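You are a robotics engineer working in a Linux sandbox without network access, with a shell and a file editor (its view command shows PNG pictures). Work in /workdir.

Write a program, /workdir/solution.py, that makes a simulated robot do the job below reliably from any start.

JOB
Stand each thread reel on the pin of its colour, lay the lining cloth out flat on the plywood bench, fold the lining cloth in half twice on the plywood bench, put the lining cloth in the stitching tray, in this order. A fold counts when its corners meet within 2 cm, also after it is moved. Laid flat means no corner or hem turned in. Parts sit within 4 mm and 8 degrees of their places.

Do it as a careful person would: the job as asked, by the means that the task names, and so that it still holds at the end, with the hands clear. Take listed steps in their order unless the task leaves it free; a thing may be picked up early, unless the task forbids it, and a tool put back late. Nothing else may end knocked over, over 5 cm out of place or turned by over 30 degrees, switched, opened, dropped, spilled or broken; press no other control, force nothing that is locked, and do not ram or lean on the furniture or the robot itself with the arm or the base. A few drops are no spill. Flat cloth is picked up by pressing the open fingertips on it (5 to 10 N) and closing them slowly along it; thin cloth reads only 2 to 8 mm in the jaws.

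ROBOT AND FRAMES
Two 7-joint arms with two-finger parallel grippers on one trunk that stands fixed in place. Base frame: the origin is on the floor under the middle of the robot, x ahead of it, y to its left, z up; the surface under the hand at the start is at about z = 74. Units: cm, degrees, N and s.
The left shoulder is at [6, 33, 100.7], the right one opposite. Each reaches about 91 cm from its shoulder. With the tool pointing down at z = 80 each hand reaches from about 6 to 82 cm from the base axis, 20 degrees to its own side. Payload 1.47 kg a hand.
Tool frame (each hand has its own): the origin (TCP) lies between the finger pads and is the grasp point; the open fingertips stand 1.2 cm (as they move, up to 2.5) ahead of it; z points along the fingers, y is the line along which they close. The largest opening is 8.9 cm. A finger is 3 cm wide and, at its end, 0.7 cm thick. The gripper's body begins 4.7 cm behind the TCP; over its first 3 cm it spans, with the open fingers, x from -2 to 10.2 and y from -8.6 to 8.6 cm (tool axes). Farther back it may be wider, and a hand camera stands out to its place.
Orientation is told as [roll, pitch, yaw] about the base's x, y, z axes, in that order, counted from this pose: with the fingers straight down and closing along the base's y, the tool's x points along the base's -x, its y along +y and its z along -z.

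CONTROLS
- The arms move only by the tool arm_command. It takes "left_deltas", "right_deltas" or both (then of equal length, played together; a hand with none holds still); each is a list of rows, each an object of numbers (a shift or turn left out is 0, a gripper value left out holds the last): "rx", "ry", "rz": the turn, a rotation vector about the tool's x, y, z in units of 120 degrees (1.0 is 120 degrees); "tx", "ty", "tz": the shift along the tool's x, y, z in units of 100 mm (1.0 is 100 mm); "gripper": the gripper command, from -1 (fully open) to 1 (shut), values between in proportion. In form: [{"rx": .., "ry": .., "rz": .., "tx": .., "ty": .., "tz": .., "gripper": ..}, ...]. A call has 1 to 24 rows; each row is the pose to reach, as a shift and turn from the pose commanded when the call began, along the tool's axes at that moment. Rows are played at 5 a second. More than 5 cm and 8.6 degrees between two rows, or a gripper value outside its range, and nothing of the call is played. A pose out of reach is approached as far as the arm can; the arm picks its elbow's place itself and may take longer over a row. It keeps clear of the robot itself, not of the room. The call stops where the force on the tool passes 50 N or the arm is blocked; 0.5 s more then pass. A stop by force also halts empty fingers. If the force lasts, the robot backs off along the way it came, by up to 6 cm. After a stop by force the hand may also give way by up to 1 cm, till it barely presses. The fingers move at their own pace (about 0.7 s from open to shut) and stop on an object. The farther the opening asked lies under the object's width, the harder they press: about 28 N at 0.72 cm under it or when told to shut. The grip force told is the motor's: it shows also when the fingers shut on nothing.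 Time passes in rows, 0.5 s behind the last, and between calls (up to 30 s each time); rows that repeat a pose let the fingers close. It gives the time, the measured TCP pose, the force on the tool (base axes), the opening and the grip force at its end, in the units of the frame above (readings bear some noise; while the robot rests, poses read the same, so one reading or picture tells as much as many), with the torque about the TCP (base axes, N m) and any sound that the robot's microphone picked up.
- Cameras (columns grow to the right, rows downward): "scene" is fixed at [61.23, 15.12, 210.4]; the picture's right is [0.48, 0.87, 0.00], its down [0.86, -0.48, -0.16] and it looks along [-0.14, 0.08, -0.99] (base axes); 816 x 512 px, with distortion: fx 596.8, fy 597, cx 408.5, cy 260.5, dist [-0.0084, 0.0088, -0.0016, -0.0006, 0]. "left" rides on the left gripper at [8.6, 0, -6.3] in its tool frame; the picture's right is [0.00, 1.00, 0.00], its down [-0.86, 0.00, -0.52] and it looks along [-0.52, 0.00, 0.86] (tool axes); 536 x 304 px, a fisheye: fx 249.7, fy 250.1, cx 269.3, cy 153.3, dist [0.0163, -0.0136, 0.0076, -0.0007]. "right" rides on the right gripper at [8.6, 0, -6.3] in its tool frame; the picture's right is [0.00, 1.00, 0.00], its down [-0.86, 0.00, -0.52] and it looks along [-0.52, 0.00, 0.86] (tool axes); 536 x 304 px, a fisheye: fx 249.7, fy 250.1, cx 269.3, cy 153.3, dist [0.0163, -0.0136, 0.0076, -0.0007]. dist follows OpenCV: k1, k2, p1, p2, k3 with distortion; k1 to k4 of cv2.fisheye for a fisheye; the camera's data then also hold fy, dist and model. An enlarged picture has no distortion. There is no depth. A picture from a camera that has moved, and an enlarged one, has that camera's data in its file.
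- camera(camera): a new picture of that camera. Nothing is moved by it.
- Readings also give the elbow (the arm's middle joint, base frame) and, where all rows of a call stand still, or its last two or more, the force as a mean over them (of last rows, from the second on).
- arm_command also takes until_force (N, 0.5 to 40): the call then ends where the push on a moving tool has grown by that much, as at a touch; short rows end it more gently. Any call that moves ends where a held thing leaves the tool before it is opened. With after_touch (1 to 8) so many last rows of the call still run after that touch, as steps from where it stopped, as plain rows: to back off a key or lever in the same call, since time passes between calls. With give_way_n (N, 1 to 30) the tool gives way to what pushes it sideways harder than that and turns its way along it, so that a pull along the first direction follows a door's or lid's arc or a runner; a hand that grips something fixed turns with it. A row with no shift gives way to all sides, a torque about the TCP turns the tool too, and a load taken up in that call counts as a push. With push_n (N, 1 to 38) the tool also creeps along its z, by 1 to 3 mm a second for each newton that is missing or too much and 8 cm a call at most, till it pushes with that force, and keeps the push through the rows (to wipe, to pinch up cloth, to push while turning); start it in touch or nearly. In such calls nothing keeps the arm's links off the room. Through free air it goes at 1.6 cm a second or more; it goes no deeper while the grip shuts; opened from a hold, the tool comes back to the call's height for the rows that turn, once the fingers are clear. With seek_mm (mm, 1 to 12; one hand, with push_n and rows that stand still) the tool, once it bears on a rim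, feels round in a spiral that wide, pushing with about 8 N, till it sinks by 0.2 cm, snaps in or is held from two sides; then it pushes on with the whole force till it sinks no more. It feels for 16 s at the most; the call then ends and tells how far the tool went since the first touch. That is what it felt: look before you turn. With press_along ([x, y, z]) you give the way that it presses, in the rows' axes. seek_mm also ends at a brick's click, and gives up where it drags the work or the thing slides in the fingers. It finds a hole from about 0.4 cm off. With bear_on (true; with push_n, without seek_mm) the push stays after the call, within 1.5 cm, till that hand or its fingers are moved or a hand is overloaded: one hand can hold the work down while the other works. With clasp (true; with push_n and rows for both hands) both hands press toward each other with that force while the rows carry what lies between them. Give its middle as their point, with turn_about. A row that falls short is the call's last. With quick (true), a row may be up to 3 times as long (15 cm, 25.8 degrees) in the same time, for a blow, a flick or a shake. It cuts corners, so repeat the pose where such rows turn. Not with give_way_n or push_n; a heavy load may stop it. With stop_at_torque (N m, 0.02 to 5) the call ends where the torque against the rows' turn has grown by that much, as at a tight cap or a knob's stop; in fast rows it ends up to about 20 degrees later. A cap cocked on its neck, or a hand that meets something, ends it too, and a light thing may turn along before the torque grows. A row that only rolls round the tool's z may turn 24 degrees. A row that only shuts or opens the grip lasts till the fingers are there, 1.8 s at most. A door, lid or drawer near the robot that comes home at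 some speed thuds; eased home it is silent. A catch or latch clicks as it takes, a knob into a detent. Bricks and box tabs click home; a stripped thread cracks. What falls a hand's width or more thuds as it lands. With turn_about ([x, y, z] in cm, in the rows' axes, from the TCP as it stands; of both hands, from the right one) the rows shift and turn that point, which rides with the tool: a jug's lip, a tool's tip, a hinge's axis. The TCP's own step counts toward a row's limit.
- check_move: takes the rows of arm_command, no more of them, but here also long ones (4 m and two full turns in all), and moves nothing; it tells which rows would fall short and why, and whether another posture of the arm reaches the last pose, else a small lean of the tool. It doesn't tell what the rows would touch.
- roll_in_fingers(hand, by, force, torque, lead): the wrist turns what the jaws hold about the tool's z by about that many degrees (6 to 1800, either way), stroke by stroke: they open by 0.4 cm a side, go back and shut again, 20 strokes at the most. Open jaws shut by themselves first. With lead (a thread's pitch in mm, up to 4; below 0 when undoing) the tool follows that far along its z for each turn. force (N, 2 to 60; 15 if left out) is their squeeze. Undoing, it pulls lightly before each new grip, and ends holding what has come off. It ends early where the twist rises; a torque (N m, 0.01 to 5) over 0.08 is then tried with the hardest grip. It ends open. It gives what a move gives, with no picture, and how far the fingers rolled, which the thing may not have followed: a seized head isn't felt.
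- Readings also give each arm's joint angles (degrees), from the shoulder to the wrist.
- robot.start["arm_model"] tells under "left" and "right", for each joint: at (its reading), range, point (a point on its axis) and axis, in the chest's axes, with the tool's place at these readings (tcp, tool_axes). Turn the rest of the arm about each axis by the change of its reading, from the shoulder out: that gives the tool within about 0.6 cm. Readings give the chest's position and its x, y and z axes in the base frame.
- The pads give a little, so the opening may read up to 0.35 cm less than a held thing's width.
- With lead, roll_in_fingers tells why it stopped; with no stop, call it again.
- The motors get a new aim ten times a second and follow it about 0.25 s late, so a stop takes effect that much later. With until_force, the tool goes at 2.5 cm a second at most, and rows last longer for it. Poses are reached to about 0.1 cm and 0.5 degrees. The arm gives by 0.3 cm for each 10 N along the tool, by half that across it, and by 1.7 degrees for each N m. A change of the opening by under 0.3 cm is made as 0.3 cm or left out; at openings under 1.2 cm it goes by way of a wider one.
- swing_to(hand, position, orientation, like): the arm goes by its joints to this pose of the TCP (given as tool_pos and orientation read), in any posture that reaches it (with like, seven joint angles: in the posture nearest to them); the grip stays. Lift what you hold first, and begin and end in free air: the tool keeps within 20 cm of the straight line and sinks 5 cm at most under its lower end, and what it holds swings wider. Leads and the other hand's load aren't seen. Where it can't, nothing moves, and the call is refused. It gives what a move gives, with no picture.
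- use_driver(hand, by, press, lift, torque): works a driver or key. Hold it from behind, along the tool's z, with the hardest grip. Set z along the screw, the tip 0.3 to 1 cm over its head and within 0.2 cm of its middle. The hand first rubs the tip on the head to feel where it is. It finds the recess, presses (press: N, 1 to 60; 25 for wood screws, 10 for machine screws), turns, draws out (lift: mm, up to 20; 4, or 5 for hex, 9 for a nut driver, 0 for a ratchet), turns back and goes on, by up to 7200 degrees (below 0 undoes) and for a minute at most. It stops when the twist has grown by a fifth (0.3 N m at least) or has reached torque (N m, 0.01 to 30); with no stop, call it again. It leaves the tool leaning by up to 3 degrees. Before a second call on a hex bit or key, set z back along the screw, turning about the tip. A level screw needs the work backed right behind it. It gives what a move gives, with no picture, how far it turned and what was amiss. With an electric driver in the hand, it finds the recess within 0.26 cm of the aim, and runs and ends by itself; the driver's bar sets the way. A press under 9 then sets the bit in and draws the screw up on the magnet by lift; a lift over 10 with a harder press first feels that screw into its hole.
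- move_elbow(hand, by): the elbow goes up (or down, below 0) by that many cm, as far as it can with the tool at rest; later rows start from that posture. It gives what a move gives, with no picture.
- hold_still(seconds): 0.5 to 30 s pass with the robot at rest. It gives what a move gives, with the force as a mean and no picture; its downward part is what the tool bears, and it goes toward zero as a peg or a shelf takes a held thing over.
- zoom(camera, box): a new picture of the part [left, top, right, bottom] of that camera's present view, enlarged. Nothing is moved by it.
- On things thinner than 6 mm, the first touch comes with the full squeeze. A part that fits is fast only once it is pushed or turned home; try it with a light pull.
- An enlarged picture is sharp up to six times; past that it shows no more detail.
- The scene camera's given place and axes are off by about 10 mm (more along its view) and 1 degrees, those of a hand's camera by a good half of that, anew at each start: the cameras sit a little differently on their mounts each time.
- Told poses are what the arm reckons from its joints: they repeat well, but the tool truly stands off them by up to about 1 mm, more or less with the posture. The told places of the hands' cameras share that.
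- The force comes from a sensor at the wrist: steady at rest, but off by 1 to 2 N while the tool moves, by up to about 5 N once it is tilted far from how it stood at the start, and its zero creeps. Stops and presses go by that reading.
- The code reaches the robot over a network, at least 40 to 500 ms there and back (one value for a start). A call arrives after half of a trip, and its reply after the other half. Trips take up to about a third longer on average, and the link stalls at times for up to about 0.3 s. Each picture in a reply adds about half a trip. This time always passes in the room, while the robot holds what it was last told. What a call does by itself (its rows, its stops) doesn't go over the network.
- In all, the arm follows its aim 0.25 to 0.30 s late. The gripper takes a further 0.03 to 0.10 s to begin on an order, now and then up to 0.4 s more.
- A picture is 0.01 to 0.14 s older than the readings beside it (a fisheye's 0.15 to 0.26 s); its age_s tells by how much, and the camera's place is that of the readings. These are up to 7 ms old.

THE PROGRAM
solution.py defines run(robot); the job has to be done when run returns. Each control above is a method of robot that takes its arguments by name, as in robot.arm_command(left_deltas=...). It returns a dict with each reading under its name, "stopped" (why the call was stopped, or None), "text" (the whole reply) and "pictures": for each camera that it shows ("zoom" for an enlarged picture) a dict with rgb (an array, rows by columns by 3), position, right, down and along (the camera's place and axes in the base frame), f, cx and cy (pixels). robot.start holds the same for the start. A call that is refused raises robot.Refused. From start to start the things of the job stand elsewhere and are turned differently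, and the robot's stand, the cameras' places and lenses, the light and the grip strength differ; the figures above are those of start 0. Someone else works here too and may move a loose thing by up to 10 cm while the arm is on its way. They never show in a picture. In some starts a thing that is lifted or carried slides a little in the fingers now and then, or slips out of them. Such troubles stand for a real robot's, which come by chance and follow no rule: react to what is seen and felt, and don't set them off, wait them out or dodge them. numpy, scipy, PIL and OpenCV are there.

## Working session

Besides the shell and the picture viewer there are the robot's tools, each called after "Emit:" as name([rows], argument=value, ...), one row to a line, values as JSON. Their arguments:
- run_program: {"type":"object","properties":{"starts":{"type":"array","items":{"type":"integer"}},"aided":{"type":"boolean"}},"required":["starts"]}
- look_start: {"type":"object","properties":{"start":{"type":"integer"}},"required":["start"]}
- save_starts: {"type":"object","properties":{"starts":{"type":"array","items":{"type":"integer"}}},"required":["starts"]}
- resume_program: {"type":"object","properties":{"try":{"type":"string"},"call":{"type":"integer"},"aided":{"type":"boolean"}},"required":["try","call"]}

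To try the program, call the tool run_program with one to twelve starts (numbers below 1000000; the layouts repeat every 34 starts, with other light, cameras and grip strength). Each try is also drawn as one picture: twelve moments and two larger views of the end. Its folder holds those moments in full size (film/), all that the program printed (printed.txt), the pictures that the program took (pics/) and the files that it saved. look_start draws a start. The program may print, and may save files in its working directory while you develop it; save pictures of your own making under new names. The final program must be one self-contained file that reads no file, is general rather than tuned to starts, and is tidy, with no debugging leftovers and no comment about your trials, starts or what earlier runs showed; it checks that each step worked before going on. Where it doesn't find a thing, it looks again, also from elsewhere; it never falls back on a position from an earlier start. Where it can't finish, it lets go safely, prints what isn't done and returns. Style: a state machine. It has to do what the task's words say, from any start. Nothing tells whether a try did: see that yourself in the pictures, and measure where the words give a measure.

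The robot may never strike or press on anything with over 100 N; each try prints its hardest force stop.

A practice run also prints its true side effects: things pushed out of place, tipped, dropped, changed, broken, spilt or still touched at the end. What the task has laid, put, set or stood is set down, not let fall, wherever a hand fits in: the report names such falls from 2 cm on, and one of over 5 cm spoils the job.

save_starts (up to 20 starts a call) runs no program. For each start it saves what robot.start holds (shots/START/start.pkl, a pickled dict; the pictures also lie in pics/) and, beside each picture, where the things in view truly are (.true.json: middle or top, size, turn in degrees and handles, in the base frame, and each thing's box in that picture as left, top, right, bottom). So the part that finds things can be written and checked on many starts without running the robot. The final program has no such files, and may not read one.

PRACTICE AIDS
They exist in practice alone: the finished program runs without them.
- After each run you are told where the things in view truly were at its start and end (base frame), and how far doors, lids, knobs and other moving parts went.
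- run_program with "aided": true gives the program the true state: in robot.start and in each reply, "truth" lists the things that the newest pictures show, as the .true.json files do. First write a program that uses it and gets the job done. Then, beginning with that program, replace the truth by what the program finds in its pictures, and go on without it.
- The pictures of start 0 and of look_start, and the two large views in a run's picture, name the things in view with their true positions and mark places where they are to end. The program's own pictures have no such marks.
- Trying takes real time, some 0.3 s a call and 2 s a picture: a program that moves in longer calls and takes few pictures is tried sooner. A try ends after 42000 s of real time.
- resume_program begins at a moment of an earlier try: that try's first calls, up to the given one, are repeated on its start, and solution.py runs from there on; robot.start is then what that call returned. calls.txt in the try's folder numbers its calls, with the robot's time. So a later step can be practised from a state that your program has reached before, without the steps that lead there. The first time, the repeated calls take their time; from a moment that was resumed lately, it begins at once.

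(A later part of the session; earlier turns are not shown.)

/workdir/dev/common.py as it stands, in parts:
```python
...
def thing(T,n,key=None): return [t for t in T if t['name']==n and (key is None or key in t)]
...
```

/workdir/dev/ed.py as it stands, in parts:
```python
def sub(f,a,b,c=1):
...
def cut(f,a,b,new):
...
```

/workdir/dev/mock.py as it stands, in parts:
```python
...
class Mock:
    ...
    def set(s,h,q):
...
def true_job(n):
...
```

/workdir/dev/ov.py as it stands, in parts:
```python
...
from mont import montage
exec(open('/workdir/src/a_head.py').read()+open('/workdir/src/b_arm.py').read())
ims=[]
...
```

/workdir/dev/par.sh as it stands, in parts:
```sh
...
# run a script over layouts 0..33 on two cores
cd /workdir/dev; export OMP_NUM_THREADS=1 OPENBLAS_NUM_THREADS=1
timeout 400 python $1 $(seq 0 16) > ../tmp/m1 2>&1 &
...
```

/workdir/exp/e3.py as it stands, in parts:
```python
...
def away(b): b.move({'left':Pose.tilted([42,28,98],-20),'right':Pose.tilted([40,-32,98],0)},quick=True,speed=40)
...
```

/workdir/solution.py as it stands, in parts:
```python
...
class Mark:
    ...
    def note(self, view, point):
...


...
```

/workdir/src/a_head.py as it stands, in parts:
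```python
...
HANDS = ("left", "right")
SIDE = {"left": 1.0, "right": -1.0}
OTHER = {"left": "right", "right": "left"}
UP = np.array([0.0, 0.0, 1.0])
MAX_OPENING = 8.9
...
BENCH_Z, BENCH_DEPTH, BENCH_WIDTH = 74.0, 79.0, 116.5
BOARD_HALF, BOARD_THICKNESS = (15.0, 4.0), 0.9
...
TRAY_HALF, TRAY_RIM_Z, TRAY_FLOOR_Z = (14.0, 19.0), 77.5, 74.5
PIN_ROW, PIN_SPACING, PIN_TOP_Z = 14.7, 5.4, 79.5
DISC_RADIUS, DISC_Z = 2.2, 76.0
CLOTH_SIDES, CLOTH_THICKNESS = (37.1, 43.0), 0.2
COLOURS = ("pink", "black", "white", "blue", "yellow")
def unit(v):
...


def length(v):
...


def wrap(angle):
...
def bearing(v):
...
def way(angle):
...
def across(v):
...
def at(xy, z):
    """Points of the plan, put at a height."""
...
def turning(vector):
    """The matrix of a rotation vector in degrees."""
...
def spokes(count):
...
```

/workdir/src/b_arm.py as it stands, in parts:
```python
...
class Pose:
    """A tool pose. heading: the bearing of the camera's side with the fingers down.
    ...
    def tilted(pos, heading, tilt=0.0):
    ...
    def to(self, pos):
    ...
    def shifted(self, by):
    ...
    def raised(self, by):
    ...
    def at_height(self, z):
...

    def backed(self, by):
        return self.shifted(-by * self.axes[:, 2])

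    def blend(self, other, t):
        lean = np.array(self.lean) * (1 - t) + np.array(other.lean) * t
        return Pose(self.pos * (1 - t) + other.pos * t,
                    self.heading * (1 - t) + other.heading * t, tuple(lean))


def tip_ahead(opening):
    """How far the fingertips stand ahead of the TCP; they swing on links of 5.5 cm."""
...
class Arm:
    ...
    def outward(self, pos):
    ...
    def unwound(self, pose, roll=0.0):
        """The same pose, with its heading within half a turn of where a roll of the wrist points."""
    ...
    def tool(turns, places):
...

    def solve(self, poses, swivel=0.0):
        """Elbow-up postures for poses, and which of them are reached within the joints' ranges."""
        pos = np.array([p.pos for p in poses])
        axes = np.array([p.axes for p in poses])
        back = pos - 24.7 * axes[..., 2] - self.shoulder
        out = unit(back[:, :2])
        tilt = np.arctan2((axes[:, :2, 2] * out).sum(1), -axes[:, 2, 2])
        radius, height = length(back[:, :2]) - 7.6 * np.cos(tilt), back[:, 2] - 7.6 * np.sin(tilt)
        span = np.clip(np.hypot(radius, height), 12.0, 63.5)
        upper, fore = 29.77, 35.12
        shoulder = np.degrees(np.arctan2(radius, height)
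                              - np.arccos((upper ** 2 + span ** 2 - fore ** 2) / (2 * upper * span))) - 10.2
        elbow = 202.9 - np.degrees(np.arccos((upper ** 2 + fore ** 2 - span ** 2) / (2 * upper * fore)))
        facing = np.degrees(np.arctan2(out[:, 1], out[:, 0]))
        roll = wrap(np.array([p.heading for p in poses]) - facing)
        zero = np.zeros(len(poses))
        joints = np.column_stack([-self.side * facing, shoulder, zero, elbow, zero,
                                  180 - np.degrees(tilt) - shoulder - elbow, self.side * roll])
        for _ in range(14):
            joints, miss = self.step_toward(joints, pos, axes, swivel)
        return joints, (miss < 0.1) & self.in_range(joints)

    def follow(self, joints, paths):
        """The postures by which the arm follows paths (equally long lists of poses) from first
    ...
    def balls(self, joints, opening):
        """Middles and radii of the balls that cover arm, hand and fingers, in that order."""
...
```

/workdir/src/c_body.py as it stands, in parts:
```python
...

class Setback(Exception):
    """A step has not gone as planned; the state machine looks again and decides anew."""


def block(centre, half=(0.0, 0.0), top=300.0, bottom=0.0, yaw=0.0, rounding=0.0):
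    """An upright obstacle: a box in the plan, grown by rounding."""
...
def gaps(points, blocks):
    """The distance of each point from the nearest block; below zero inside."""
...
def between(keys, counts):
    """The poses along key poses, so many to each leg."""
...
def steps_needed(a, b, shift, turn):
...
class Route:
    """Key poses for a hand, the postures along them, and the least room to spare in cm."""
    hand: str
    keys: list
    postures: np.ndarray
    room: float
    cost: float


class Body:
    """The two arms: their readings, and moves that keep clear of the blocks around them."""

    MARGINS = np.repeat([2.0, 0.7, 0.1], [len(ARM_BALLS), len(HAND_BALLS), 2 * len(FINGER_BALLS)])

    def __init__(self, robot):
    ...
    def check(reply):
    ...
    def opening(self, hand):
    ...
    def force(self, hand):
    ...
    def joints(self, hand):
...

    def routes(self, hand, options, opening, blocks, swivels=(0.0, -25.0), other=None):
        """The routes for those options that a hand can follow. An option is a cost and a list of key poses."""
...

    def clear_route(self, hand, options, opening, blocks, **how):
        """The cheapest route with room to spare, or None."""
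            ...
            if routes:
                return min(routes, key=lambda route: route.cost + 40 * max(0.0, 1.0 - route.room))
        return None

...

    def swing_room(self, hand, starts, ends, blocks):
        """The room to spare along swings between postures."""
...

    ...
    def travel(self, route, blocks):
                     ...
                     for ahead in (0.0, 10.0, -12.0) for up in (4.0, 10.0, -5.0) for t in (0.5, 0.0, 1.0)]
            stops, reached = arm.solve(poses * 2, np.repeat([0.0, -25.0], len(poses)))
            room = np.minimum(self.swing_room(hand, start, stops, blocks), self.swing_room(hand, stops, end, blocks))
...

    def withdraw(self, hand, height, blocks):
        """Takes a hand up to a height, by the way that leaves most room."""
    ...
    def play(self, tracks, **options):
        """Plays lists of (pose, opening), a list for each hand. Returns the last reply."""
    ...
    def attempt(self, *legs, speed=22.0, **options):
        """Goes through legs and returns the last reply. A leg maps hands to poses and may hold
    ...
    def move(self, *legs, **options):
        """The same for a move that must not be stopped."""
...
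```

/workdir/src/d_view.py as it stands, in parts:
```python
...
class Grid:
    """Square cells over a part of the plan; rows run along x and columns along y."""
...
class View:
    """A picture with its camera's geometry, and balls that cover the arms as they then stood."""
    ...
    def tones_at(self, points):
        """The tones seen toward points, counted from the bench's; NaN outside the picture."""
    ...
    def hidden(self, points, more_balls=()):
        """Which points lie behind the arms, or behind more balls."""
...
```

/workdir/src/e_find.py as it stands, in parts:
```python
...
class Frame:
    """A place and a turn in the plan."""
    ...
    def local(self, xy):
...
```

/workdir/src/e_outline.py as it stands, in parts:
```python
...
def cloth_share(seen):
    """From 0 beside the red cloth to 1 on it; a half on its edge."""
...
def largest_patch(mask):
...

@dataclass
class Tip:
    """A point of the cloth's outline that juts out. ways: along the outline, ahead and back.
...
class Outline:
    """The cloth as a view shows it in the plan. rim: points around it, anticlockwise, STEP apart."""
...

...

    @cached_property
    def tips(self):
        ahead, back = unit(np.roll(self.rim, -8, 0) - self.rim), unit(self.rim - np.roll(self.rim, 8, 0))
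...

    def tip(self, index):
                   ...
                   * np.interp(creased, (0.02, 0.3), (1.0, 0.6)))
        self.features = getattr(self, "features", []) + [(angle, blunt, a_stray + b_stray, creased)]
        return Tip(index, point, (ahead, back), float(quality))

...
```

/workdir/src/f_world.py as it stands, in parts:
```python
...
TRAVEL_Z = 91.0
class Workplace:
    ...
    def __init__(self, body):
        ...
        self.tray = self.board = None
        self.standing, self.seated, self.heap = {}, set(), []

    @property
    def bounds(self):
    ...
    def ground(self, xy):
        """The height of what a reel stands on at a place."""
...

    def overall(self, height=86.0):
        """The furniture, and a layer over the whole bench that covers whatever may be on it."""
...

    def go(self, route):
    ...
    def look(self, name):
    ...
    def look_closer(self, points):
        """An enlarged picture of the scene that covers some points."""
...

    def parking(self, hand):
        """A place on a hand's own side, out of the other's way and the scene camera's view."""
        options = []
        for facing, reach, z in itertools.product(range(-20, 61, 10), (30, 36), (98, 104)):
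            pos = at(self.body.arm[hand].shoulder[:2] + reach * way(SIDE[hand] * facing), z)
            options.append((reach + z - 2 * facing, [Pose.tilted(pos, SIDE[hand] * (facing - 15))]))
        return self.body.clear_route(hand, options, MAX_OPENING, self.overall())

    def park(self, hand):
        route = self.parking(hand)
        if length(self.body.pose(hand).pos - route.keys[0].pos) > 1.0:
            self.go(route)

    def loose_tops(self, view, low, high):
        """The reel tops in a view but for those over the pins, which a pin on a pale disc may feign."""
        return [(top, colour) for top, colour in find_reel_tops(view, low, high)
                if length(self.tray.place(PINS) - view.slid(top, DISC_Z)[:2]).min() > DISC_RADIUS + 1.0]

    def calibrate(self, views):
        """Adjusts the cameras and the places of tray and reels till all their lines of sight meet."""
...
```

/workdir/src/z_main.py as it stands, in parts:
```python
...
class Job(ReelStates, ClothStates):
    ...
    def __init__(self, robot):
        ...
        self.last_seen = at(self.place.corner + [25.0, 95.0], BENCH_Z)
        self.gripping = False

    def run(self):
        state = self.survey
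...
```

View /workdir/tmp/a.png

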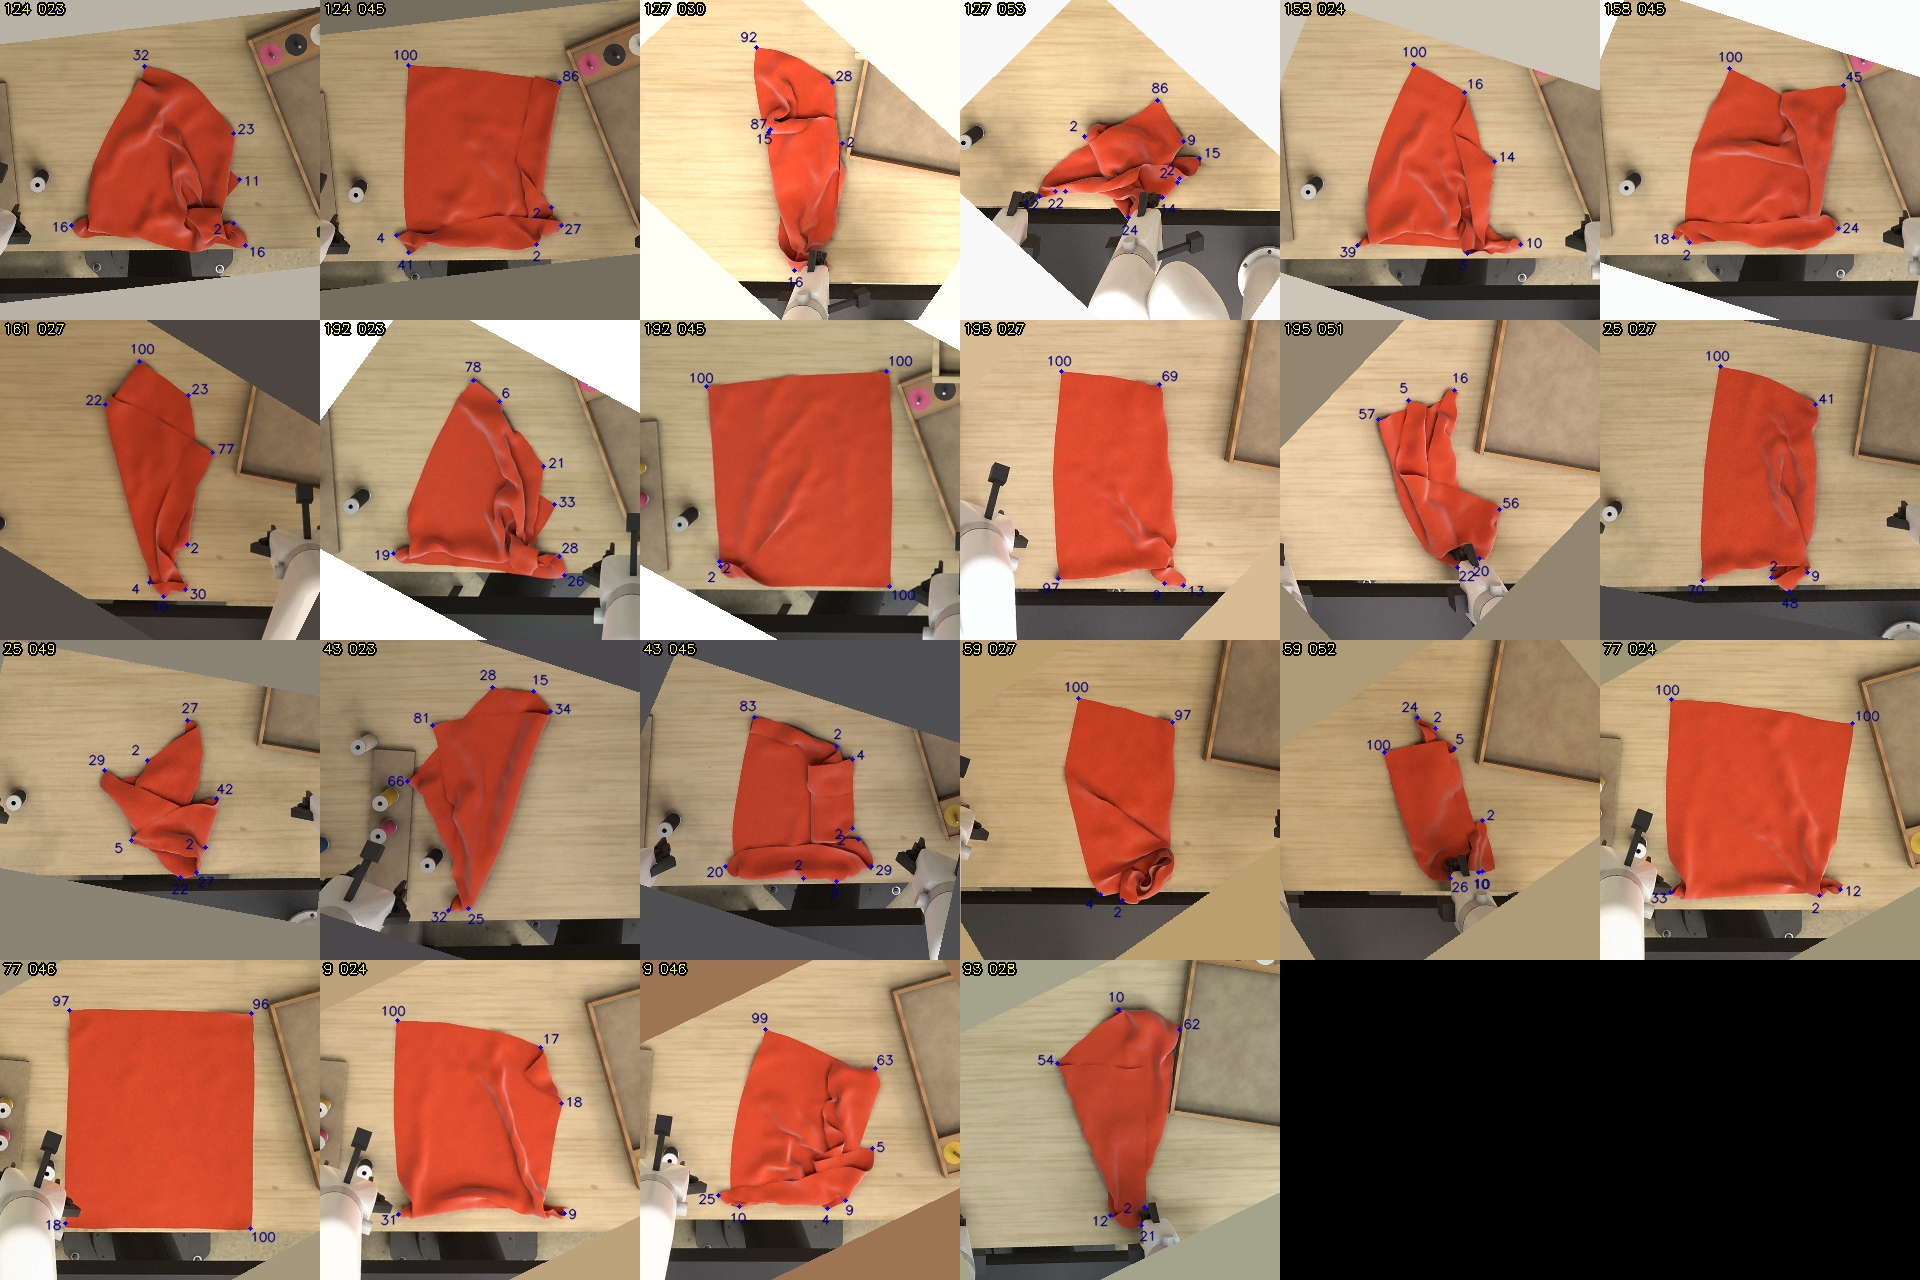

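```bash
cd /workdir; python - <<'E'
import sys; sys.path.insert(0,'dev')
from ed import *
sub('src/b_arm.py','''    def blend(self, other, t):''','''    def touching(self, point, opening=0.0):
        """The same turn, with the fingertips over a point and their lowest corner at its height."""
        x, y, z = self.axes.T
        return self.to(point + (1.5 * abs(x[2]) + (opening / 2 + 0.7) * abs(y[2])) * UP - tip_ahead(opening) * z)

    def leaning(self, by):
        return replace(self, lean=tuple(np.add(self.lean, by)))

    @property
    def tips(self):
        return self.pos + tip_ahead(0.0) * self.axes[:, 2]

    def blend(self, other, t):''')
cut('src/b_arm.py','    def backed','    def touching','')
sub('src/b_arm.py','''    def solve(self, poses, swivel=0.0):
        """Elbow-up postures for poses, and which of them are reached within the joints' ranges."""
        pos = np.array([p.pos for p in poses])
        axes = np.array([p.axes for p in poses])
        back = pos - 24.7 * axes[..., 2] - self.shoulder
        out = unit(back[:, :2])
        tilt = np.arctan2((axes[:, :2, 2] * out).sum(1), -axes[:, 2, 2])
        radius, height = length(back[:, :2]) - 7.6 * np.cos(tilt), back[:, 2] - 7.6 * np.sin(tilt)
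''','''    def wrist(self, pos, axes):
        """For tool poses: the way out from the shoulder, the tool's tilt that way, and how far out
        and up the wrist is."""
        back = pos - 24.7 * axes[..., 2] - self.shoulder
        out = unit(back[:, :2])
        tilt = np.arctan2((axes[:, :2, 2] * out).sum(1), -axes[:, 2, 2])
        return out, tilt, length(back[:, :2]) - 7.6 * np.cos(tilt), back[:, 2] - 7.6 * np.sin(tilt)

    def reaching(self, point, heading, lean=(0.0, 0.0)):
        """The pose with the shut fingertips at a point; it leans outward as far as the reach demands."""
        for more in range(0, 91, 6):
            pose = Pose(point, heading, lean).leaning(more * way(self.outward(point))).touching(point)
            if np.hypot(*self.wrist(pose.pos[None], pose.axes[None])[2:])[0] < 62.0:
                break
        return pose

    def solve(self, poses, swivel=0.0):
        """Elbow-up postures for poses, and which of them are reached within the joints' ranges."""
        pos = np.array([p.pos for p in poses])
        axes = np.array([p.axes for p in poses])
        out, tilt, radius, height = self.wrist(pos, axes)
''')
sub('src/c_body.py','''    room: float
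    cost: float
''','''    room: float
    cost: float
    note: object = None

    @property
    def price(self):
        return self.cost + 40 * max(0.0, 1.0 - self.room)
''')
sub('src/c_body.py','''@dataclass
class Route''','''def leg_counts(options):
    """How many poses each leg needs to be checked at, whichever of the options is taken."""
    return np.max([[steps_needed(a, b, 4.0, 12.0) for a, b in zip(keys, keys[1:])]
                   for _, keys, *_ in options], 0).astype(int)


@dataclass
class Route''')
cut('src/c_body.py','    def routes(','    def clear_route','''    def routes(self, hand, options, opening, blocks, other=None, counts=None, onward=False):
        """The routes for those options that a hand can follow, from any posture or onward from its
        present one. An option is a cost, a list of key poses and perhaps a note."""
        arm = self.arm[hand]
        if onward:
            swivels, first = np.zeros(len(options)), np.tile(self.joints(hand), (len(options), 1))
        else:
            swivels = np.repeat(SWIVELS, len(options))
            first, reached = arm.solve([option[1][0] for option in options] * len(SWIVELS), swivels)
            options = list(itertools.compress(options * len(SWIVELS), reached))
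            swivels, first = swivels[reached], first[reached]
        if not options:
            return []
        counts = leg_counts(options) if counts is None else counts
        postures, kept = arm.follow(first, [between(option[1], counts) for option in options])
        if not kept.any():
            return []
        rooms = self.room(hand, postures[kept], opening, blocks, other).min(1)
        return [Route(hand, options[k][1], postures[k], room, options[k][0] + abs(swivels[k]) / 10, *options[k][2:])
                for k, room in zip(np.flatnonzero(kept), rooms)]

''')
sub('src/c_body.py','key=lambda route: route.cost + 40 * max(0.0, 1.0 - route.room))','key=lambda route: route.price)')
sub('src/c_body.py','''    def swing_room(''','''    def routes_together(self, options, opening, blocks, **how):
        """The cheapest routes that hands can follow in step, given options for each; none if there are none."""
        counts = leg_counts(itertools.chain(*options.values()))
        choices = []
        for hand in sorted(options, reverse=True):
            choices.append([route for route in self.routes(hand, options[hand], opening, blocks, counts=counts, **how)
                            if route.room > 0])
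            if not choices[-1]:
                return []
        for routes in sorted(itertools.product(*choices), key=total_price)[:120]:
            first = routes[0]
            if all(self.room(first.hand, first.postures, opening, [], r.postures).min() > 0 for r in routes[1:]):
                return list(routes)
        return []

    def swing_room(''')
sub('src/c_body.py','''class Body:''','''def total_price(routes):
    return sum(route.price for route in routes)


class Body:''')
sub('src/c_body.py','''class Setback(''','''SWIVELS = (0.0, -25.0, 25.0)


class Setback(''')
sub('src/c_body.py','arm.solve(poses * 2, np.repeat([0.0, -25.0], len(poses)))','arm.solve(poses * len(SWIVELS), np.repeat(SWIVELS, len(poses)))')
sub('src/e_outline.py','''        self.features = getattr(self, "features", []) + [(angle, blunt, a_stray + b_stray, creased)]
''','')
sub('src/e_outline.py','''    @cached_property
    def corners(self):''','''    def worth(self, a, b):
        """How likely it is that the cloth falls open when it hangs from two tips: most of all if
        a whole edge runs from the one to the other."""
        apart = length(a.point - b.point)
        run = self.STEP * min((a.index - b.index) % len(self.rim), (b.index - a.index) % len(self.rim))
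        whole = max(np.interp(run - side, (-9.0, -1.0, 1.0, 5.0), (0.0, 1.0, 1.0, 0.0)) * weight
                    for side, weight in zip(CLOTH_SIDES, (1.0, 0.85)))
        straight = np.interp(apart / run, (0.82, 0.95, 0.99), (0.0, 0.8, 1.0))
        return (a.quality + b.quality + min(a.quality, b.quality)) * (0.4 + whole * straight) * min(apart / 32.0, 1.0)

    @cached_property
    def corners(self):''')
open('src/e_outline.py','a').write('''

def find_corner(view, corner, ways, lengths, z):
    """Where a corner of the cloth truly is, by its two edges: they leave it by ways and show for
    lengths. An edge that isn't seen leaves the corner as it is."""
    offsets = np.linspace(-3.0, 3.0, 121)
    found = np.array(corner, float)
    for along, inward, reach in zip(ways, ways[::-1], lengths):
        points = at(found + np.linspace(0.8, reach, 12)[:, None, None] * along + offsets[:, None] * inward, z)
        seen = view.tones_at(points)
        on_cloth = ndimage.uniform_filter1d(cloth_share(seen), 3) > 0.5
        unseen = ndimage.maximum_filter1d(view.hidden(points) | np.isnan(seen[..., 0]), 7)
        edges = [offsets[k] for k, out in zip(on_cloth.argmax(1), unseen) if k > 0 and not out[k]]
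        if len(edges) >= 4:
            found += np.median(edges) * inward
    return found
''')
E
cat > src/h_cloth.py <<'E'


# ---------------------------------------------------------------- states: the cloth

PINCH_OPENING, PINCH_DEPTH, PINCH_FORCE = 5.5, 4.0, 7.0
LETTING_OPENING, LETTING_Z = 4.5, BENCH_Z + 1.1
ARM_GIVE = 0.03  # cm for each newton


@dataclass(frozen=True)
class Pinch:
    """A hold on an edge of the cloth, which leaves its corner by the way along. One finger presses
    on the spot; the other sweeps the edge toward it, straight inward or askew by some degrees."""
    corner: np.ndarray
    along: np.ndarray
    inward: np.ndarray
    layers: int = 1
    inset: float = 2.0
    depth: float = PINCH_DEPTH
    skew: float = 0.0

    @property
    def sweep(self):
        return way(self.skew) @ [self.inward, self.along]

    @property
    def spot(self):
        return self.corner + (self.inset + self.skew / 40) * self.along + self.depth * self.inward

    def seen_in(self, view, shown=(10.0, 8.0)):
        z = BENCH_Z + self.layers * CLOTH_THICKNESS / 2
        return replace(self, corner=find_corner(view, self.corner, (self.along, self.inward), shown, z))

    def pose(self, turn, opening, z):
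        """The pose at an opening; it tips so that the outer finger is on the bench, under all layers."""
        tip = math.degrees(math.asin(TIP_PER_LAYER * (self.layers - 1) / (opening + 1.4)))
        return turn.leaning(tip * self.sweep).touching(at(self.spot - opening / 2 * self.sweep, z), opening)


TIP_PER_LAYER = 0.1


def corner_pinch(corners, k, toward, **how):
    """The pinch at one of four corners, on its edge toward the next (1) or the last one (-1)."""
    along = unit(corners[(k + toward) % 4] - corners[k % 4])
    return Pinch(corners[k % 4], along, toward * across(along), **how)


class ClothStates:
    """The states that lay the cloth out, fold it and put it in the tray."""

    def begin_cloth(self):
        self.place.heap = []
        self.fallback = self.recover_cloth
        return self.look_at_cloth

    def look_at_cloth(self):
        """Tells from the cloth's outline how far the job has come, and so what is next."""
        last, self.cloth = self.cloth, self.place.cloth_outline()
        folds = self.folds_seen()
        self.folds = folds if folds is not None and folds <= self.folds_tried else None
        if self.folds is None:
            self.folds_tried = 0
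            self.tries["stuck"] = self.tries["stuck"] + 1 if last and abs(self.cloth.area / last.area - 1) < 0.04 else 0
            return self.lift_cloth
        if self.folds < 2:
            return self.fold_cloth
        return None if self.place.in_tray(self.cloth.rim) else self.carry_cloth

    def folds_seen(self):
        """How often the cloth is neatly folded, 0 if it lies flat; None if it is neither."""
        sides = self.cloth.sides
        for halved in itertools.product((0, 1), (0, 1)):
            folds = sum(halved)
            wanted = np.tile(np.divide(CLOTH_SIDES, np.exp2(halved)), 2)
            off = min(np.abs(np.roll(sides, k) - wanted).max() for k in (0, 1))
            if max(off, self.cloth.unevenness) < (1.3, 2.0, 2.5)[folds]:
                return folds
        return None

    def cloth_routes(self, options, **how):
        place = self.place
        if len(options) == 1:
            how["other"] = place.parking(OTHER[next(iter(options))]).postures
        return self.body.routes_together(options, PINCH_OPENING, place.blocks() + place.board_blocks(), **how)

    def pinch_options(self, hand, pinch, onward, skews=(0.0, 40.0)):
        """The ways to take a pinch and go on by the poses that onward gives for pinch and grip."""
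        options = []
        for skew, side, tilt in itertools.product(skews, (90, -90), (0, 14, -14, 28, -28, 42)):
            askew = replace(pinch, skew=skew)
            turn = self.body.arm[hand].unwound(Pose.tilted(at(askew.spot, BENCH_Z), bearing(askew.sweep) + side, tilt))
            grip = askew.pose(turn, PINCH_OPENING, BENCH_Z)
            cost = abs(tilt) + skew + 10 * (way(turn.heading) @ pinch.along > 0)
            options.append((cost, [grip.at_height(TRAVEL_Z), grip, *onward(askew, turn)], (askew, turn)))
        return options

    def letting_go(self, hand, spot, heading, lean, ahead, z=LETTING_Z):
        """The poses to put a held edge down at a spot, stroke it out ahead and leave it."""
        down = self.body.arm[hand].reaching(at(spot, z), heading, lean)
        opened = down.touching(at(spot + LETTING_OPENING / 2 * ahead, z), LETTING_OPENING)
        stroked = opened.shifted(3.5 * ahead)
        return [down, opened, stroked, stroked.shifted(-3.0 * ahead).at_height(TRAVEL_Z)]

    def let_cloth_go(self, poses):
        """Follows the last poses of letting_go, a list for each hand."""
        opened, stroked, clear = ({hand: keys[k] for hand, keys in poses.items()} for k in (-3, -2, -1))
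        self.holding = []
        self.body.move({**opened, "open": dict.fromkeys(poses, LETTING_OPENING), "speed": 3.0},
                       {**stroked, "speed": 6.0}, {hand: pose.raised(3.0) for hand, pose in stroked.items()}, clear)

    def approach(self, routes):
        for hand in set(HANDS) - {route.hand for route in routes}:
            self.place.park(hand)
        for route in sorted(routes, key=lambda route: -route.keys[0].pos[0]):
            self.place.go(route)
        self.body.move({**{route.hand: route.keys[1].raised(7.0) for route in routes},
                        "open": {route.hand: PINCH_OPENING for route in routes}})

    def pinch(self, grips):
        """Presses the fingers on the cloth, shuts them along the bench and lifts a little.
        grips: for each hand a pinch and the turn of the tool. Notes the hands that hold the cloth."""
        body = self.body

        def poses(opening, z):
            return {hand: pinch.pose(turn, opening, z) for hand, (pinch, turn) in grips.items()}

        free = {hand: body.force(hand)[2] for hand in grips}
        body.move({**poses(PINCH_OPENING, BENCH_Z + 1.5), "open": dict.fromkeys(grips, PINCH_OPENING), "speed": 10.0},
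                  {**poses(PINCH_OPENING, BENCH_Z), "speed": 3.0})
        tracks = {}
        for hand, (pinch, turn) in grips.items():
            z = BENCH_Z + ARM_GIVE * min(body.force(hand)[2] - free[hand] - PINCH_FORCE, 0.0)
            openings = [PINCH_OPENING, *np.linspace(PINCH_OPENING, 0.0, 11), 0.0, 0.0]
            tracks[hand] = [(pinch.pose(turn, opening, z), opening) for opening in openings]
            tracks[hand] += [(turn.touching(at(pinch.spot, BENCH_Z + 2.0)).blend(tracks[hand][-1][0], t), 0.0)
                             for t in (0.67, 0.33, 0.0)]
        self.holding = sorted({*self.holding, *grips})
        body.check(body.play(tracks))
        self.holding = [hand for hand in self.holding if body.opening(hand) > 0.05]

    # Laying it out.

    def places_to_lay(self, width):
        """Frames for the cloth's near edge on the bare bench, the best first."""
        place = self.place
        depth = CLOTH_SIDES[int(width < np.mean(CLOTH_SIDES))]
        shape = Grid((0.0, -0.5), (1.01, 0.51), 1 / 16).points(0.0)[..., :2].reshape(-1, 2) * [depth, width]
        frames = [Frame(place.corner + [ahead, aside], turn) for ahead in (3.0, 5.5, 8.0, 11.0)
                  for aside in np.arange(45.0, 95.0) for turn in range(-20, 21, 4)]
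        blocks = [block(place.tray.centre, TRAY_HALF, yaw=place.tray.yaw, rounding=1.0), *place.board_blocks()]
        points = np.array([frame.place(shape) for frame in frames])
        free = gaps(at(points, BENCH_Z - 30.0), blocks).min(1)
        front = points[..., 0].min(1)
        cost = (4 * np.maximum(2.5 - free, 0) - 0.3 * np.minimum(free, 6.0) + 6 * np.maximum(place.corner[0] + 2.5 - front, 0)
                + 0.3 * np.abs(front - 27.0) + np.array([abs(f.yaw) / 5 + abs(f.centre[1]) / 10 for f in frames]))
        best = []
        for k in np.argsort(cost)[:400]:
            if all(length(frames[k].centre - f.centre) + abs(frames[k].yaw - f.yaw) / 4 > 2.4 for f in best):
                best.append(frames[k])
        return best[:14]

    def lift_routes(self, tips):
        """Routes on which hands take tips of the cloth and hold it up between them, ready to be stretched."""
        points = {hand: tip.point for hand, tip in tips.items()}
        middle = self.cloth.rim.mean(0)
        chords = {hand: points.get(OTHER[hand], middle) - points[hand] for hand in tips}
        width = np.clip(length(chords["left"]) - 5.0, 17.0, 30.0) if len(tips) == 2 else 0.0
        hang = self.places_to_lay(CLOTH_SIDES[0])[0].place([26.0, 0.0])
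        options = {}
        for hand, tip in tips.items():
            toward = 1 if (tip.ways[0] - tip.ways[1]) @ chords[hand] > 0 else -1
            along = tip.ways[toward < 0]
            swing = wrap(-90 * SIDE[hand] - bearing(chords[hand])) + wrap(bearing(chords[hand]) - bearing(along))
            end = hang + [0.0, SIDE[hand] * width / 2]
            turned = width / 2 * unit(unit(-chords[hand]) + [0.0, SIDE[hand]])
            midway = (np.mean(list(points.values()), 0) + hang) / 2 + turned

            def onward(pinch, turn, arm=self.body.arm[hand], swing=swing * (width > 0), midway=midway, end=end):
                return [turn.touching(at(pinch.spot, BENCH_Z + 9.0)),
                        arm.reaching(at(midway, 102.0), turn.heading + swing / 2),
                        arm.reaching(at(end, 122.0), turn.heading + swing)]

            options[hand] = self.pinch_options(hand, Pinch(tip.point, along, toward * across(along)), onward)
        return self.cloth_routes(options)

    def lift_choices(self):
        """Yields lists of ways to take the cloth, the best first: by two tips, or else by one."""
        cloth = self.cloth
        pairs = [pair for pair in itertools.combinations(cloth.tips, 2) if length(pair[0].point - pair[1].point) > 17]
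        pairs.sort(key=lambda pair: -cloth.worth(*pair))
        stuck = self.tries["stuck"] % 3
        for pair in pairs[stuck:8] if stuck < 2 or cloth.area > 0.85 * np.prod(CLOTH_SIDES) else []:
            yield [dict(zip(HANDS, pair)), dict(zip(HANDS, pair[::-1]))]
        for tip in sorted(cloth.tips, key=lambda tip: -tip.quality):
            yield [{hand: tip} for hand in HANDS]

    def lift_cloth(self):
        """Takes the cloth by what look like the ends of an edge, holds it up and stretches it."""
        body = self.body
        plans = (list(filter(None, map(self.lift_routes, ways))) for ways in self.lift_choices())
        routes = min(next(filter(None, plans), [[]]), key=total_price)
        if not routes:
            raise Setback("no hand can take the lining cloth")
        self.approach(routes)
        self.pinch({route.hand: route.note for route in routes})
        missed = {r.hand: (replace(r.note[0], depth=6.0, inset=3.0), r.note[1]) for r in routes if r.hand not in self.holding}
        if missed:
            self.pinch(missed)
        if len(self.holding) < len(routes):
            raise Setback("the lining cloth is not in the fingers")
        body.move(*[{route.hand: route.keys[k] for route in routes} for k in (2, 3, 4)])
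        if len(routes) == 2:
            spare = (np.hypot(*CLOTH_SIDES) - 6.0 - length(routes[0].keys[4].tips - routes[1].keys[4].tips)) / 2
            body.attempt({r.hand: r.keys[4].shifted([0.0, SIDE[r.hand] * spare]) for r in routes}, speed=2.5,
                         until_force=2.5)
        return self.lay_cloth

    def lay_routes(self, frame, width):
        options = {}
        for hand in self.holding:
            arm, here = self.body.arm[hand], self.body.pose(hand)
            spot, back = frame.place([PINCH_DEPTH, SIDE[hand] * width / 2]), frame.axes[0]
            heading = here.heading + wrap(2 * (frame.yaw + 90 - here.heading)) / 2
            options[hand] = []
            for (run, height), lean in itertools.product(((54, 49), (49, 45), (44, 42), (38, 42)), (15, 0, -12)):
                keys = [here, arm.reaching(at(spot + run * back, BENCH_Z + height), heading),
                        arm.reaching(at(spot + 5.0 * back, BENCH_Z + 3.0), heading, lean * back)]
                options[hand].append((run, abs(lean - 15), keys + self.letting_go(hand, spot, heading, lean * back, -back)))
        for run in (54, 49, 44, 38):
            routes = self.cloth_routes({hand: [o[1:] for o in options[hand] if o[0] == run] for hand in options}, onward=True)
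            if routes:
                return routes
        return []

    def lay_cloth(self):
        """Lowers the hanging cloth while drawing it toward the robot, so that it trails out on the bench."""
        body = self.body
        self.holding = [hand for hand in self.holding if body.opening(hand) > 0.05]
        if not self.holding:
            return self.look_at_cloth
        for hand in set(HANDS) - set(self.holding):
            self.place.park(hand)
        width = length(body.pose("left").tips - body.pose("right").tips) - 0.8 if len(self.holding) == 2 else 0.0
        frames = self.places_to_lay(np.clip(width + 4.0, *CLOTH_SIDES))
        routes = next(filter(None, (self.lay_routes(frame, width) for frame in frames)), None)
        if not routes:
            raise Setback("there is no way to lay the lining cloth down")
        out, low, down = ({route.hand: route.keys[k] for route in routes} for k in (1, 2, 3))
        body.move({**out, "wait": 0.4}, low, {**down, "speed": 10.0})
        self.let_cloth_go({route.hand: route.keys for route in routes})
        return self.look_at_cloth

    # Folding it.

    def fold_poses(self, hand, pinch, turn, goal, lean):
        """The poses by which a pinched edge is turned over onto the edge of a goal, without dragging
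        what lies under it: the sum of the way gone and the height stays the same on the way down."""
        arm = self.body.arm[hand]
        goal = replace(goal, skew=pinch.skew, depth=pinch.depth - 0.25)
        travel = length(goal.spot - pinch.spot)
        swing = wrap(bearing(-goal.sweep) - bearing(pinch.sweep))
        lean = turning(swing * UP)[:2, :2] @ turn.lean * (not pinch.skew) + lean * goal.sweep
        z = BENCH_Z + 0.5 + 2 * pinch.layers * CLOTH_THICKNESS
        poses = []
        for share, height in ((0.2, 0.25 * travel), (0.55, 0.45 * travel + 1.0), (1.0, 1.8)):
            point = at(pinch.spot + share * (goal.spot - pinch.spot), z + height)
            poses.append(arm.reaching(point, turn.heading + share * swing, share * lean + (1 - share) * np.array(turn.lean)))
        return poses + self.letting_go(hand, goal.spot, turn.heading + swing, lean, -goal.sweep, z)

    def fold_routes(self, corners, side, layers):
        """The best routes for both hands to turn one side of a four-sided cloth onto the opposite one."""
        plans = []
        for hands in (HANDS, HANDS[::-1]):
            options = {}
            for hand, k, toward in zip(hands, (side, side + 1), (1, -1)):
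                pinch = corner_pinch(corners, k, toward, layers=layers)
                goal = corner_pinch(corners, k - toward, -toward, layers=layers)
                options[hand] = [(cost, keys, (*note, goal)) for cost, keys, note in self.pinch_options(
                    hand, pinch, lambda pinch, turn: self.fold_poses(hand, pinch, turn, goal, 0.0))]
            plans.append(self.cloth_routes(options))
        return min(filter(None, plans), key=total_price, default=[])

    def plan_fold(self, corners, folds):
        """The price and the routes of the best next fold; a first one must leave a way for the second."""
        plans = [(math.inf, [])]
        sides = length(np.roll(corners, -1, 0) - corners)
        for side in np.argsort(sides)[:2] if folds else range(4):
            routes = self.fold_routes(corners, side, 2 ** folds)
            if routes:
                halved = np.roll(corners, -side, 0)
                halved[:2] = (halved[:2] + halved[:1:-1]) / 2
                plans.append((total_price(routes) + (0 if folds else min(self.plan_fold(halved, 1)[0], 1000)), routes))
        return min(plans, key=lambda plan: plan[0])

    def fold_cloth(self):
        body, place = self.body, self.place
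        _, routes = self.plan_fold(self.cloth.corners, self.folds)
        if not routes:
            return self.lift_cloth
        self.approach(routes)
        grips = {route.hand: (route.note[0].seen_in(place.look(route.hand)), route.note[1]) for route in routes}
        self.pinch(grips)
        missed = {hand: (replace(pinch, depth=5.0), turn) for hand, (pinch, turn) in grips.items() if hand not in self.holding}
        if missed:
            self.pinch(missed)
            grips.update(missed)
        if len(self.holding) < 2:
            raise Setback("the lining cloth is not in the fingers")
        self.folds_tried = self.folds + 1
        goals = {route.hand: route.note[2] for route in routes}
        for steps in ((0, 1), (2,)):
            poses = {hand: self.fold_poses(hand, *grips[hand], goals[hand], 0.0) for hand in HANDS}
            body.move(*[{hand: poses[hand][k] for hand in HANDS} for k in steps], speed=14.0)
            goals = {hand: goal.seen_in(place.look(hand), (10.0, 2.5)) for hand, goal in goals.items()}
        poses = {hand: self.fold_poses(hand, *grips[hand], goals[hand], 0.0) for hand in HANDS}
        body.move({hand: poses[hand][3] for hand in HANDS}, speed=5.0)
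        self.let_cloth_go(poses)
        return self.look_at_cloth

    # Putting it away.

    def carry_cloth(self):
        return None

    def recover_cloth(self):
        """After a setback: a hanging cloth is laid down, a low one let go; then hands up and another look."""
        body = self.body
        self.holding = [hand for hand in self.holding if body.opening(hand) > 0.05]
        self.tries["hanging"] += 1
        if any(body.pose(hand).pos[2] > TRAVEL_Z for hand in self.holding) and self.tries["hanging"] % 3:
            return self.lay_cloth
        if self.holding:
            body.attempt({hand: body.pose(hand).at_height(BENCH_Z + 4.0) for hand in self.holding}, until_force=8)
            body.attempt({"open": dict.fromkeys(self.holding, PINCH_OPENING), "wait": 0.4})
            self.holding = []
        for hand in HANDS:
            body.withdraw(hand, TRAVEL_Z, self.place.blocks())
        return self.look_at_cloth
E
python - <<'E'
import sys; sys.path.insert(0,'/workdir/dev')
from ed import *
sub('src/f_world.py','''    def overall(''','''    def board_blocks(self):
        board = self.board
        return [block(board.centre, BOARD_HALF, BENCH_Z + BOARD_THICKNESS, yaw=board.yaw)] if board else []

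    def in_tray(self, points):
        return (np.abs(self.tray.local(points) - TRAY_BAY) < np.add(TRAY_BAY_HALF, 0.5)).all()

    def overall(''')
sub('src/a_head.py','PIN_ROW,','TRAY_BAY, TRAY_BAY_HALF = (0.0, -3.5), (13.0, 14.5)\nPIN_ROW,')
cut('src/f_world.py','    def parking(','    def park(','''    def parking(self, hand):
        """A place on a hand's own side, out of the other's way and the scene camera's view."""
        if (hand, self.doubt) not in self.parkings:
            arm, options = self.body.arm[hand], []
            for facing, reach, z in itertools.product(range(-20, 61, 10), (18, 24, 30, 36), (94, 100)):
                pos = at(arm.shoulder[:2] + reach * way(SIDE[hand] * facing), z)
                options.append((abs(reach - 28) + abs(z - 98) - facing, [Pose.tilted(pos, SIDE[hand] * (facing - 15))]))
            lane = Grid(self.corner + [2.0, 20.0], self.corner + [50.0, 97.0], 1.5).points(BENCH_Z)

            def price(route):
                middles, radii = arm.balls(route.postures, PINCH_OPENING)
                view = View(self.cameras["scene"], self.first_views[0].picture, zip(middles[0], radii))
                return route.price + 3 * view.hidden(lane).sum()

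            routes = self.body.routes(hand, options, MAX_OPENING, self.overall())
            self.parkings[hand, self.doubt] = min(routes, key=lambda route: (route.room < 0, price(route)))
        return self.parkings[hand, self.doubt]

''')
sub('src/f_world.py','''{}, set(), []
''','''{}, set(), []
        self.parkings = {}
''')
open('/workdir/src/f_world.py','a').write('''
    def cloth_outline(self):
        for hand in HANDS:
            self.park(hand)
        grid = Grid(self.bounds[0] - 4.0, self.bounds[1], 0.5)
        points = grid.points(BENCH_Z)
        points = points[largest_patch(cloth_share(self.look("scene").tones_at(points)) > 0.5)]
        if not len(points):
            raise Setback("the lining cloth is not to be seen")
        view = self.look_closer(points[::5, None] + at(4.0 * spokes(8), 0.0))
        return Outline(view, points.min(0) - 4.0, points.max(0) + 4.0, self.ground(points.mean(0)) + CLOTH_THICKNESS)
''')
sub('src/z_main.py','''        self.gripping = False
''','''        self.gripping = False
        self.cloth, self.folds, self.folds_tried, self.holding = None, None, 0, []
''')
E
cat > dev/mockc.py <<'E'
from mock import *
for n in map(int,sys.argv[1:]):
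    m,j,p=true_job(n); o=f'{n}:'; t0=time.process_time()
    p.corner=np.array(thing(m.T,'plywood bench')[0]['top'][:2])-[39.5,58.25];p.doubt=0;p.standing={};p.seated=set(COLOURS)
    for h in HANDS: p.park(h)
    v=p.look('scene'); lane=Grid(p.corner+[2,20],p.corner+[50,97],1.5).points(74.); o+=f" park{j.body.pose('left').pos.round()} hid{v.hidden(lane).sum()}"
    f=j.places_to_lay(37.1)[0]; o+=f' lay{f.centre.round()}/{f.yaw}'
    c=f.place([[0,-18.55],[43,-18.55],[43,18.55],[0,18.55]])
    def d(routes): return ' '.join(f"{r.hand[0]}{r.note[0].corner.round().astype(int)}h{r.note[1].heading:.0f}t{length(r.note[1].lean):.0f}s{r.note[0].skew:.0f}r{r.room:.1f}" for r in routes)
    pr,routes=j.plan_fold(c,0); o+=f' F1 {pr:.0f} '+d(routes)
    if routes:
        hc=c.copy()
        for r in routes: k=length(c-r.note[0].corner).argmin(); hc[k]=(c[k]+r.note[2].corner)/2
        o+=' F2 '+d(j.plan_fold(hc,1)[1])
    print(o,f'cpu {time.process_time()-t0:.0f}',flush=True)
E
time dev/par.sh mockc.py | cut -c1-260
```

```text
0: park[ 21.  59. 100.] hid0 lay[31. 40.]/8 F1 inf  cpu 3
1: park[ 18.  47. 100.] hid0 lay[28. 14.]/0 F1 1056 r[71 -4]h-90t14s0r2.7 l[71 33]h90t42s0r2.8 F2  cpu 9
2: park[ 34.  43. 100.] hid0 lay[28.  9.]/0 F1 1028 r[71 -9]h-90t0s0r2.1 l[71 28]h90t28s0r1.1 F2  cpu 9
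3: park[ 18.  47. 100.] hid0 lay[31.  9.]/12 F1 88 r[27 28]h192t14s0r0.8 l[69 37]h12t0s0r2.2 F2 r[35 -9]h-38t0s40r0.8 l[31  9]h102t14s0r4.0 cpu 10
4: park[ 15.  49. 100.] hid0 lay[28. 19.]/0 F1 1044 r[71  1]h-90t14s0r2.4 l[71 38]h90t28s0r1.7 F2  cpu 8
5: park[ 18.  47. 100.] hid0 lay[28.  9.]/12 F1 53 r[24 28]h12t14s0r4.2 l[66 37]h12t0s0r0.9 F2 r[32 -9]h102t0s0r3.6 l[28  9]h102t14s0r2.3 cpu 11
6: park[ 18.  47. 100.] hid0 lay[28. 11.]/0 F1 47 r[28 30]h180t14s0r3.1 l[71 30]h0t14s0r2.9 F2 r[28 -7]h-90t0s0r3.9 l[28 11]h90t14s0r1.3 cpu 10
7: park[36. 38. 94.] hid0 lay[28.  6.]/-4 F1 1087 r[ 27 -12]h86t0s0r3.8 l[29 25]h46t28s40r0.8 F2  cpu 7
8: park[ 34.  43. 100.] hid0 lay[28. 11.]/0 F1 1028 r[28 -7]h-90t0s0r5.4 l[28 30]h90t28s0r1.3 F2  cpu 9
9: park[ 34.  43. 100.] hid0 lay[28.  6.]/0 F1 61 r[ 71 -12]h-90t0s0r2.8 l[71 25]h90t28s0r3.1 F2 r[ 28 -12]h180t0s0r1.3 l[ 50 -12]h0t14s0r0.6 cpu 11
10: park[ 18.  47. 100.] hid0 lay[28. 13.]/0 F1 146 r[28 -5]h90t14s0r2.6 l[28 32]h50t28s40r0.8 F2 r[50 -5]h180t28s0r1.1 l[71 -5]h0t14s0r1.0 cpu 8
11: park[ 18.  47. 100.] hid0 lay[28. 15.]/4 F1 175 r[29 -3]h184t14s0r0.6 l[72  0]h4t14s0r1.0 F2 r[28 15]h-46t14s40r2.9 l[27 34]h54t28s40r0.8 cpu 11
12: park[ 34.  43. 100.] hid0 lay[33.  6.]/12 F1 106 r[79 -4]h62t28s40r3.8 l[71 33]h102t14s0r1.1 F2 r[29 24]h192t0s0r4.5 l[50 28]h12t14s0r2.0 cpu 12
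13: park[ 15.  49. 100.] hid0 lay[28. 16.]/0 F1 1078 r[71 -2]h90t14s0r4.0 l[71 35]h-90t42s0r2.0 F2  cpu 7
14: park[ 15.  49. 100.] hid0 lay[30. 15.]/8 F1 1096 r[33 -3]h-42t14s40r1.4 l[28 34]h98t42s0r4.7 F2  cpu 8
15: park[36. 38. 94.] hid0 lay[28.  4.]/0 F1 115 r[ 71 -14]h90t0s0r1.6 l[71 23]h90t28s0r0.9 F2 r[ 28 -14]h180t14s0r0.5 l[ 50 -14]h0t14s0r0.5 cpu 10
16: park[ 34.  43. 100.] hid0 lay[28. 12.]/0 F1 1056 r[71 -6]h-90t14s0r2.8 l[71 31]h90t42s0r4.1 F2  cpu 9
17: park[ 27.  45. 100.] hid0 lay[28. 10.]/0 F1 1028 r[28 -8]h-90t0s0r3.8 l[28 29]h90t28s0r1.8 F2  cpu 9
18: park[ 34.  43. 100.] hid0 lay[30.  8.]/4 F1 120 r[29 26]h224t28s40r1.7 l[72 29]h4t0s0r5.6 F2 r[75 -8]h94t28s0r1.9 l[73 11]h94t14s0r3.8 cpu 11
19: park[ 15.  49. 100.] hid0 lay[28. 18.]/0 F1 1044 r[71  0]h-90t14s0r3.1 l[71 37]h90t28s0r1.7 F2  cpu 9
20: park[ 18.  47. 100.] hid0 lay[28.  9.]/0 F1 44 r[28 28]h180t14s0r4.6 l[71 28]h0t14s0r3.8 F2 r[71 -9]h-90t14s0r1.0 l[71  9]h90t0s0r4.7 cpu 13
21: park[ 15.  49. 100.] hid0 lay[30. 18.]/4 F1 152 r[32  0]h-86t14s0r1.2 l[29 37]h-86t42s0r0.6 F2 r[53  1]h4t42s0r2.1 l[75  3]h4t14s0r3.8 cpu 8
22: park[ 34.  43. 100.] hid0 lay[28.  5.]/0 F1 56 r[ 71 -13]h-90t0s0r1.4 l[71 24]h90t28s0r3.7 F2 r[28 24]h180t14s0r1.2 l[50 24]h-0t14s0r2.9 cpu 11
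23: park[36. 38. 94.] hid0 lay[28.  4.]/4 F1 90 r[ 72 -11]h-86t0s0r2.6 l[70 26]h94t28s0r0.9 F2 r[ 29 -14]h184t0s0r0.4 l[ 51 -13]h4t14s0r0.5 cpu 8
24: park[ 34.  43. 100.] hid0 lay[30.  6.]/8 F1 106 r[76 -6]h58t14s40r1.1 l[70 31]h98t28s0r4.1 F2 r[28 25]h188t0s0r2.2 l[49 28]h8t14s0r1.9 cpu 11
25: park[ 34.  43. 100.] hid0 lay[28.  3.]/0 F1 47 r[ 71 -15]h-90t0s0r4.1 l[71 22]h90t28s0r5.0 F2 r[ 28 -15]h180t0s0r2.2 l[ 50 -15]h-0t14s0r3.1 cpu 14
26: park[ 15.  49. 100.] hid0 lay[28. 18.]/0 F1 1054 r[71  0]h90t14s0r4.1 l[71 37]h90t28s0r1.7 F2  cpu 9
27: park[ 34.  43. 100.] hid0 lay[28. 11.]/0 F1 1028 r[28 -7]h-90t0s0r3.8 l[28 30]h90t28s0r1.3 F2  cpu 9
Traceback (most recent call last):
  File "/workdir/dev/mockc.py", line 5, in <module>
    for h in HANDS: p.park(h)
                    ~~~~~~^^^
  File "/workdir/src/f_world.py", line 132, in park
    self.go(route)
    ~~~~~~~^^^^^^^
  File "/workdir/src/f_world.py", line 79, in go
    self.body.travel(route, self.overall())
    ~~~~~~~~~~~~~~~~^^^^^^^^^^^^^^^^^^^^^^^
  File "/workdir/src/c_body.py", line 208, in travel
    raise Setback(f"no clear way for the {hand} arm")
lib.Setback: no clear way for the left arm
real	2m41.422s
user	4m26.152s
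sys	0m9.460s
```

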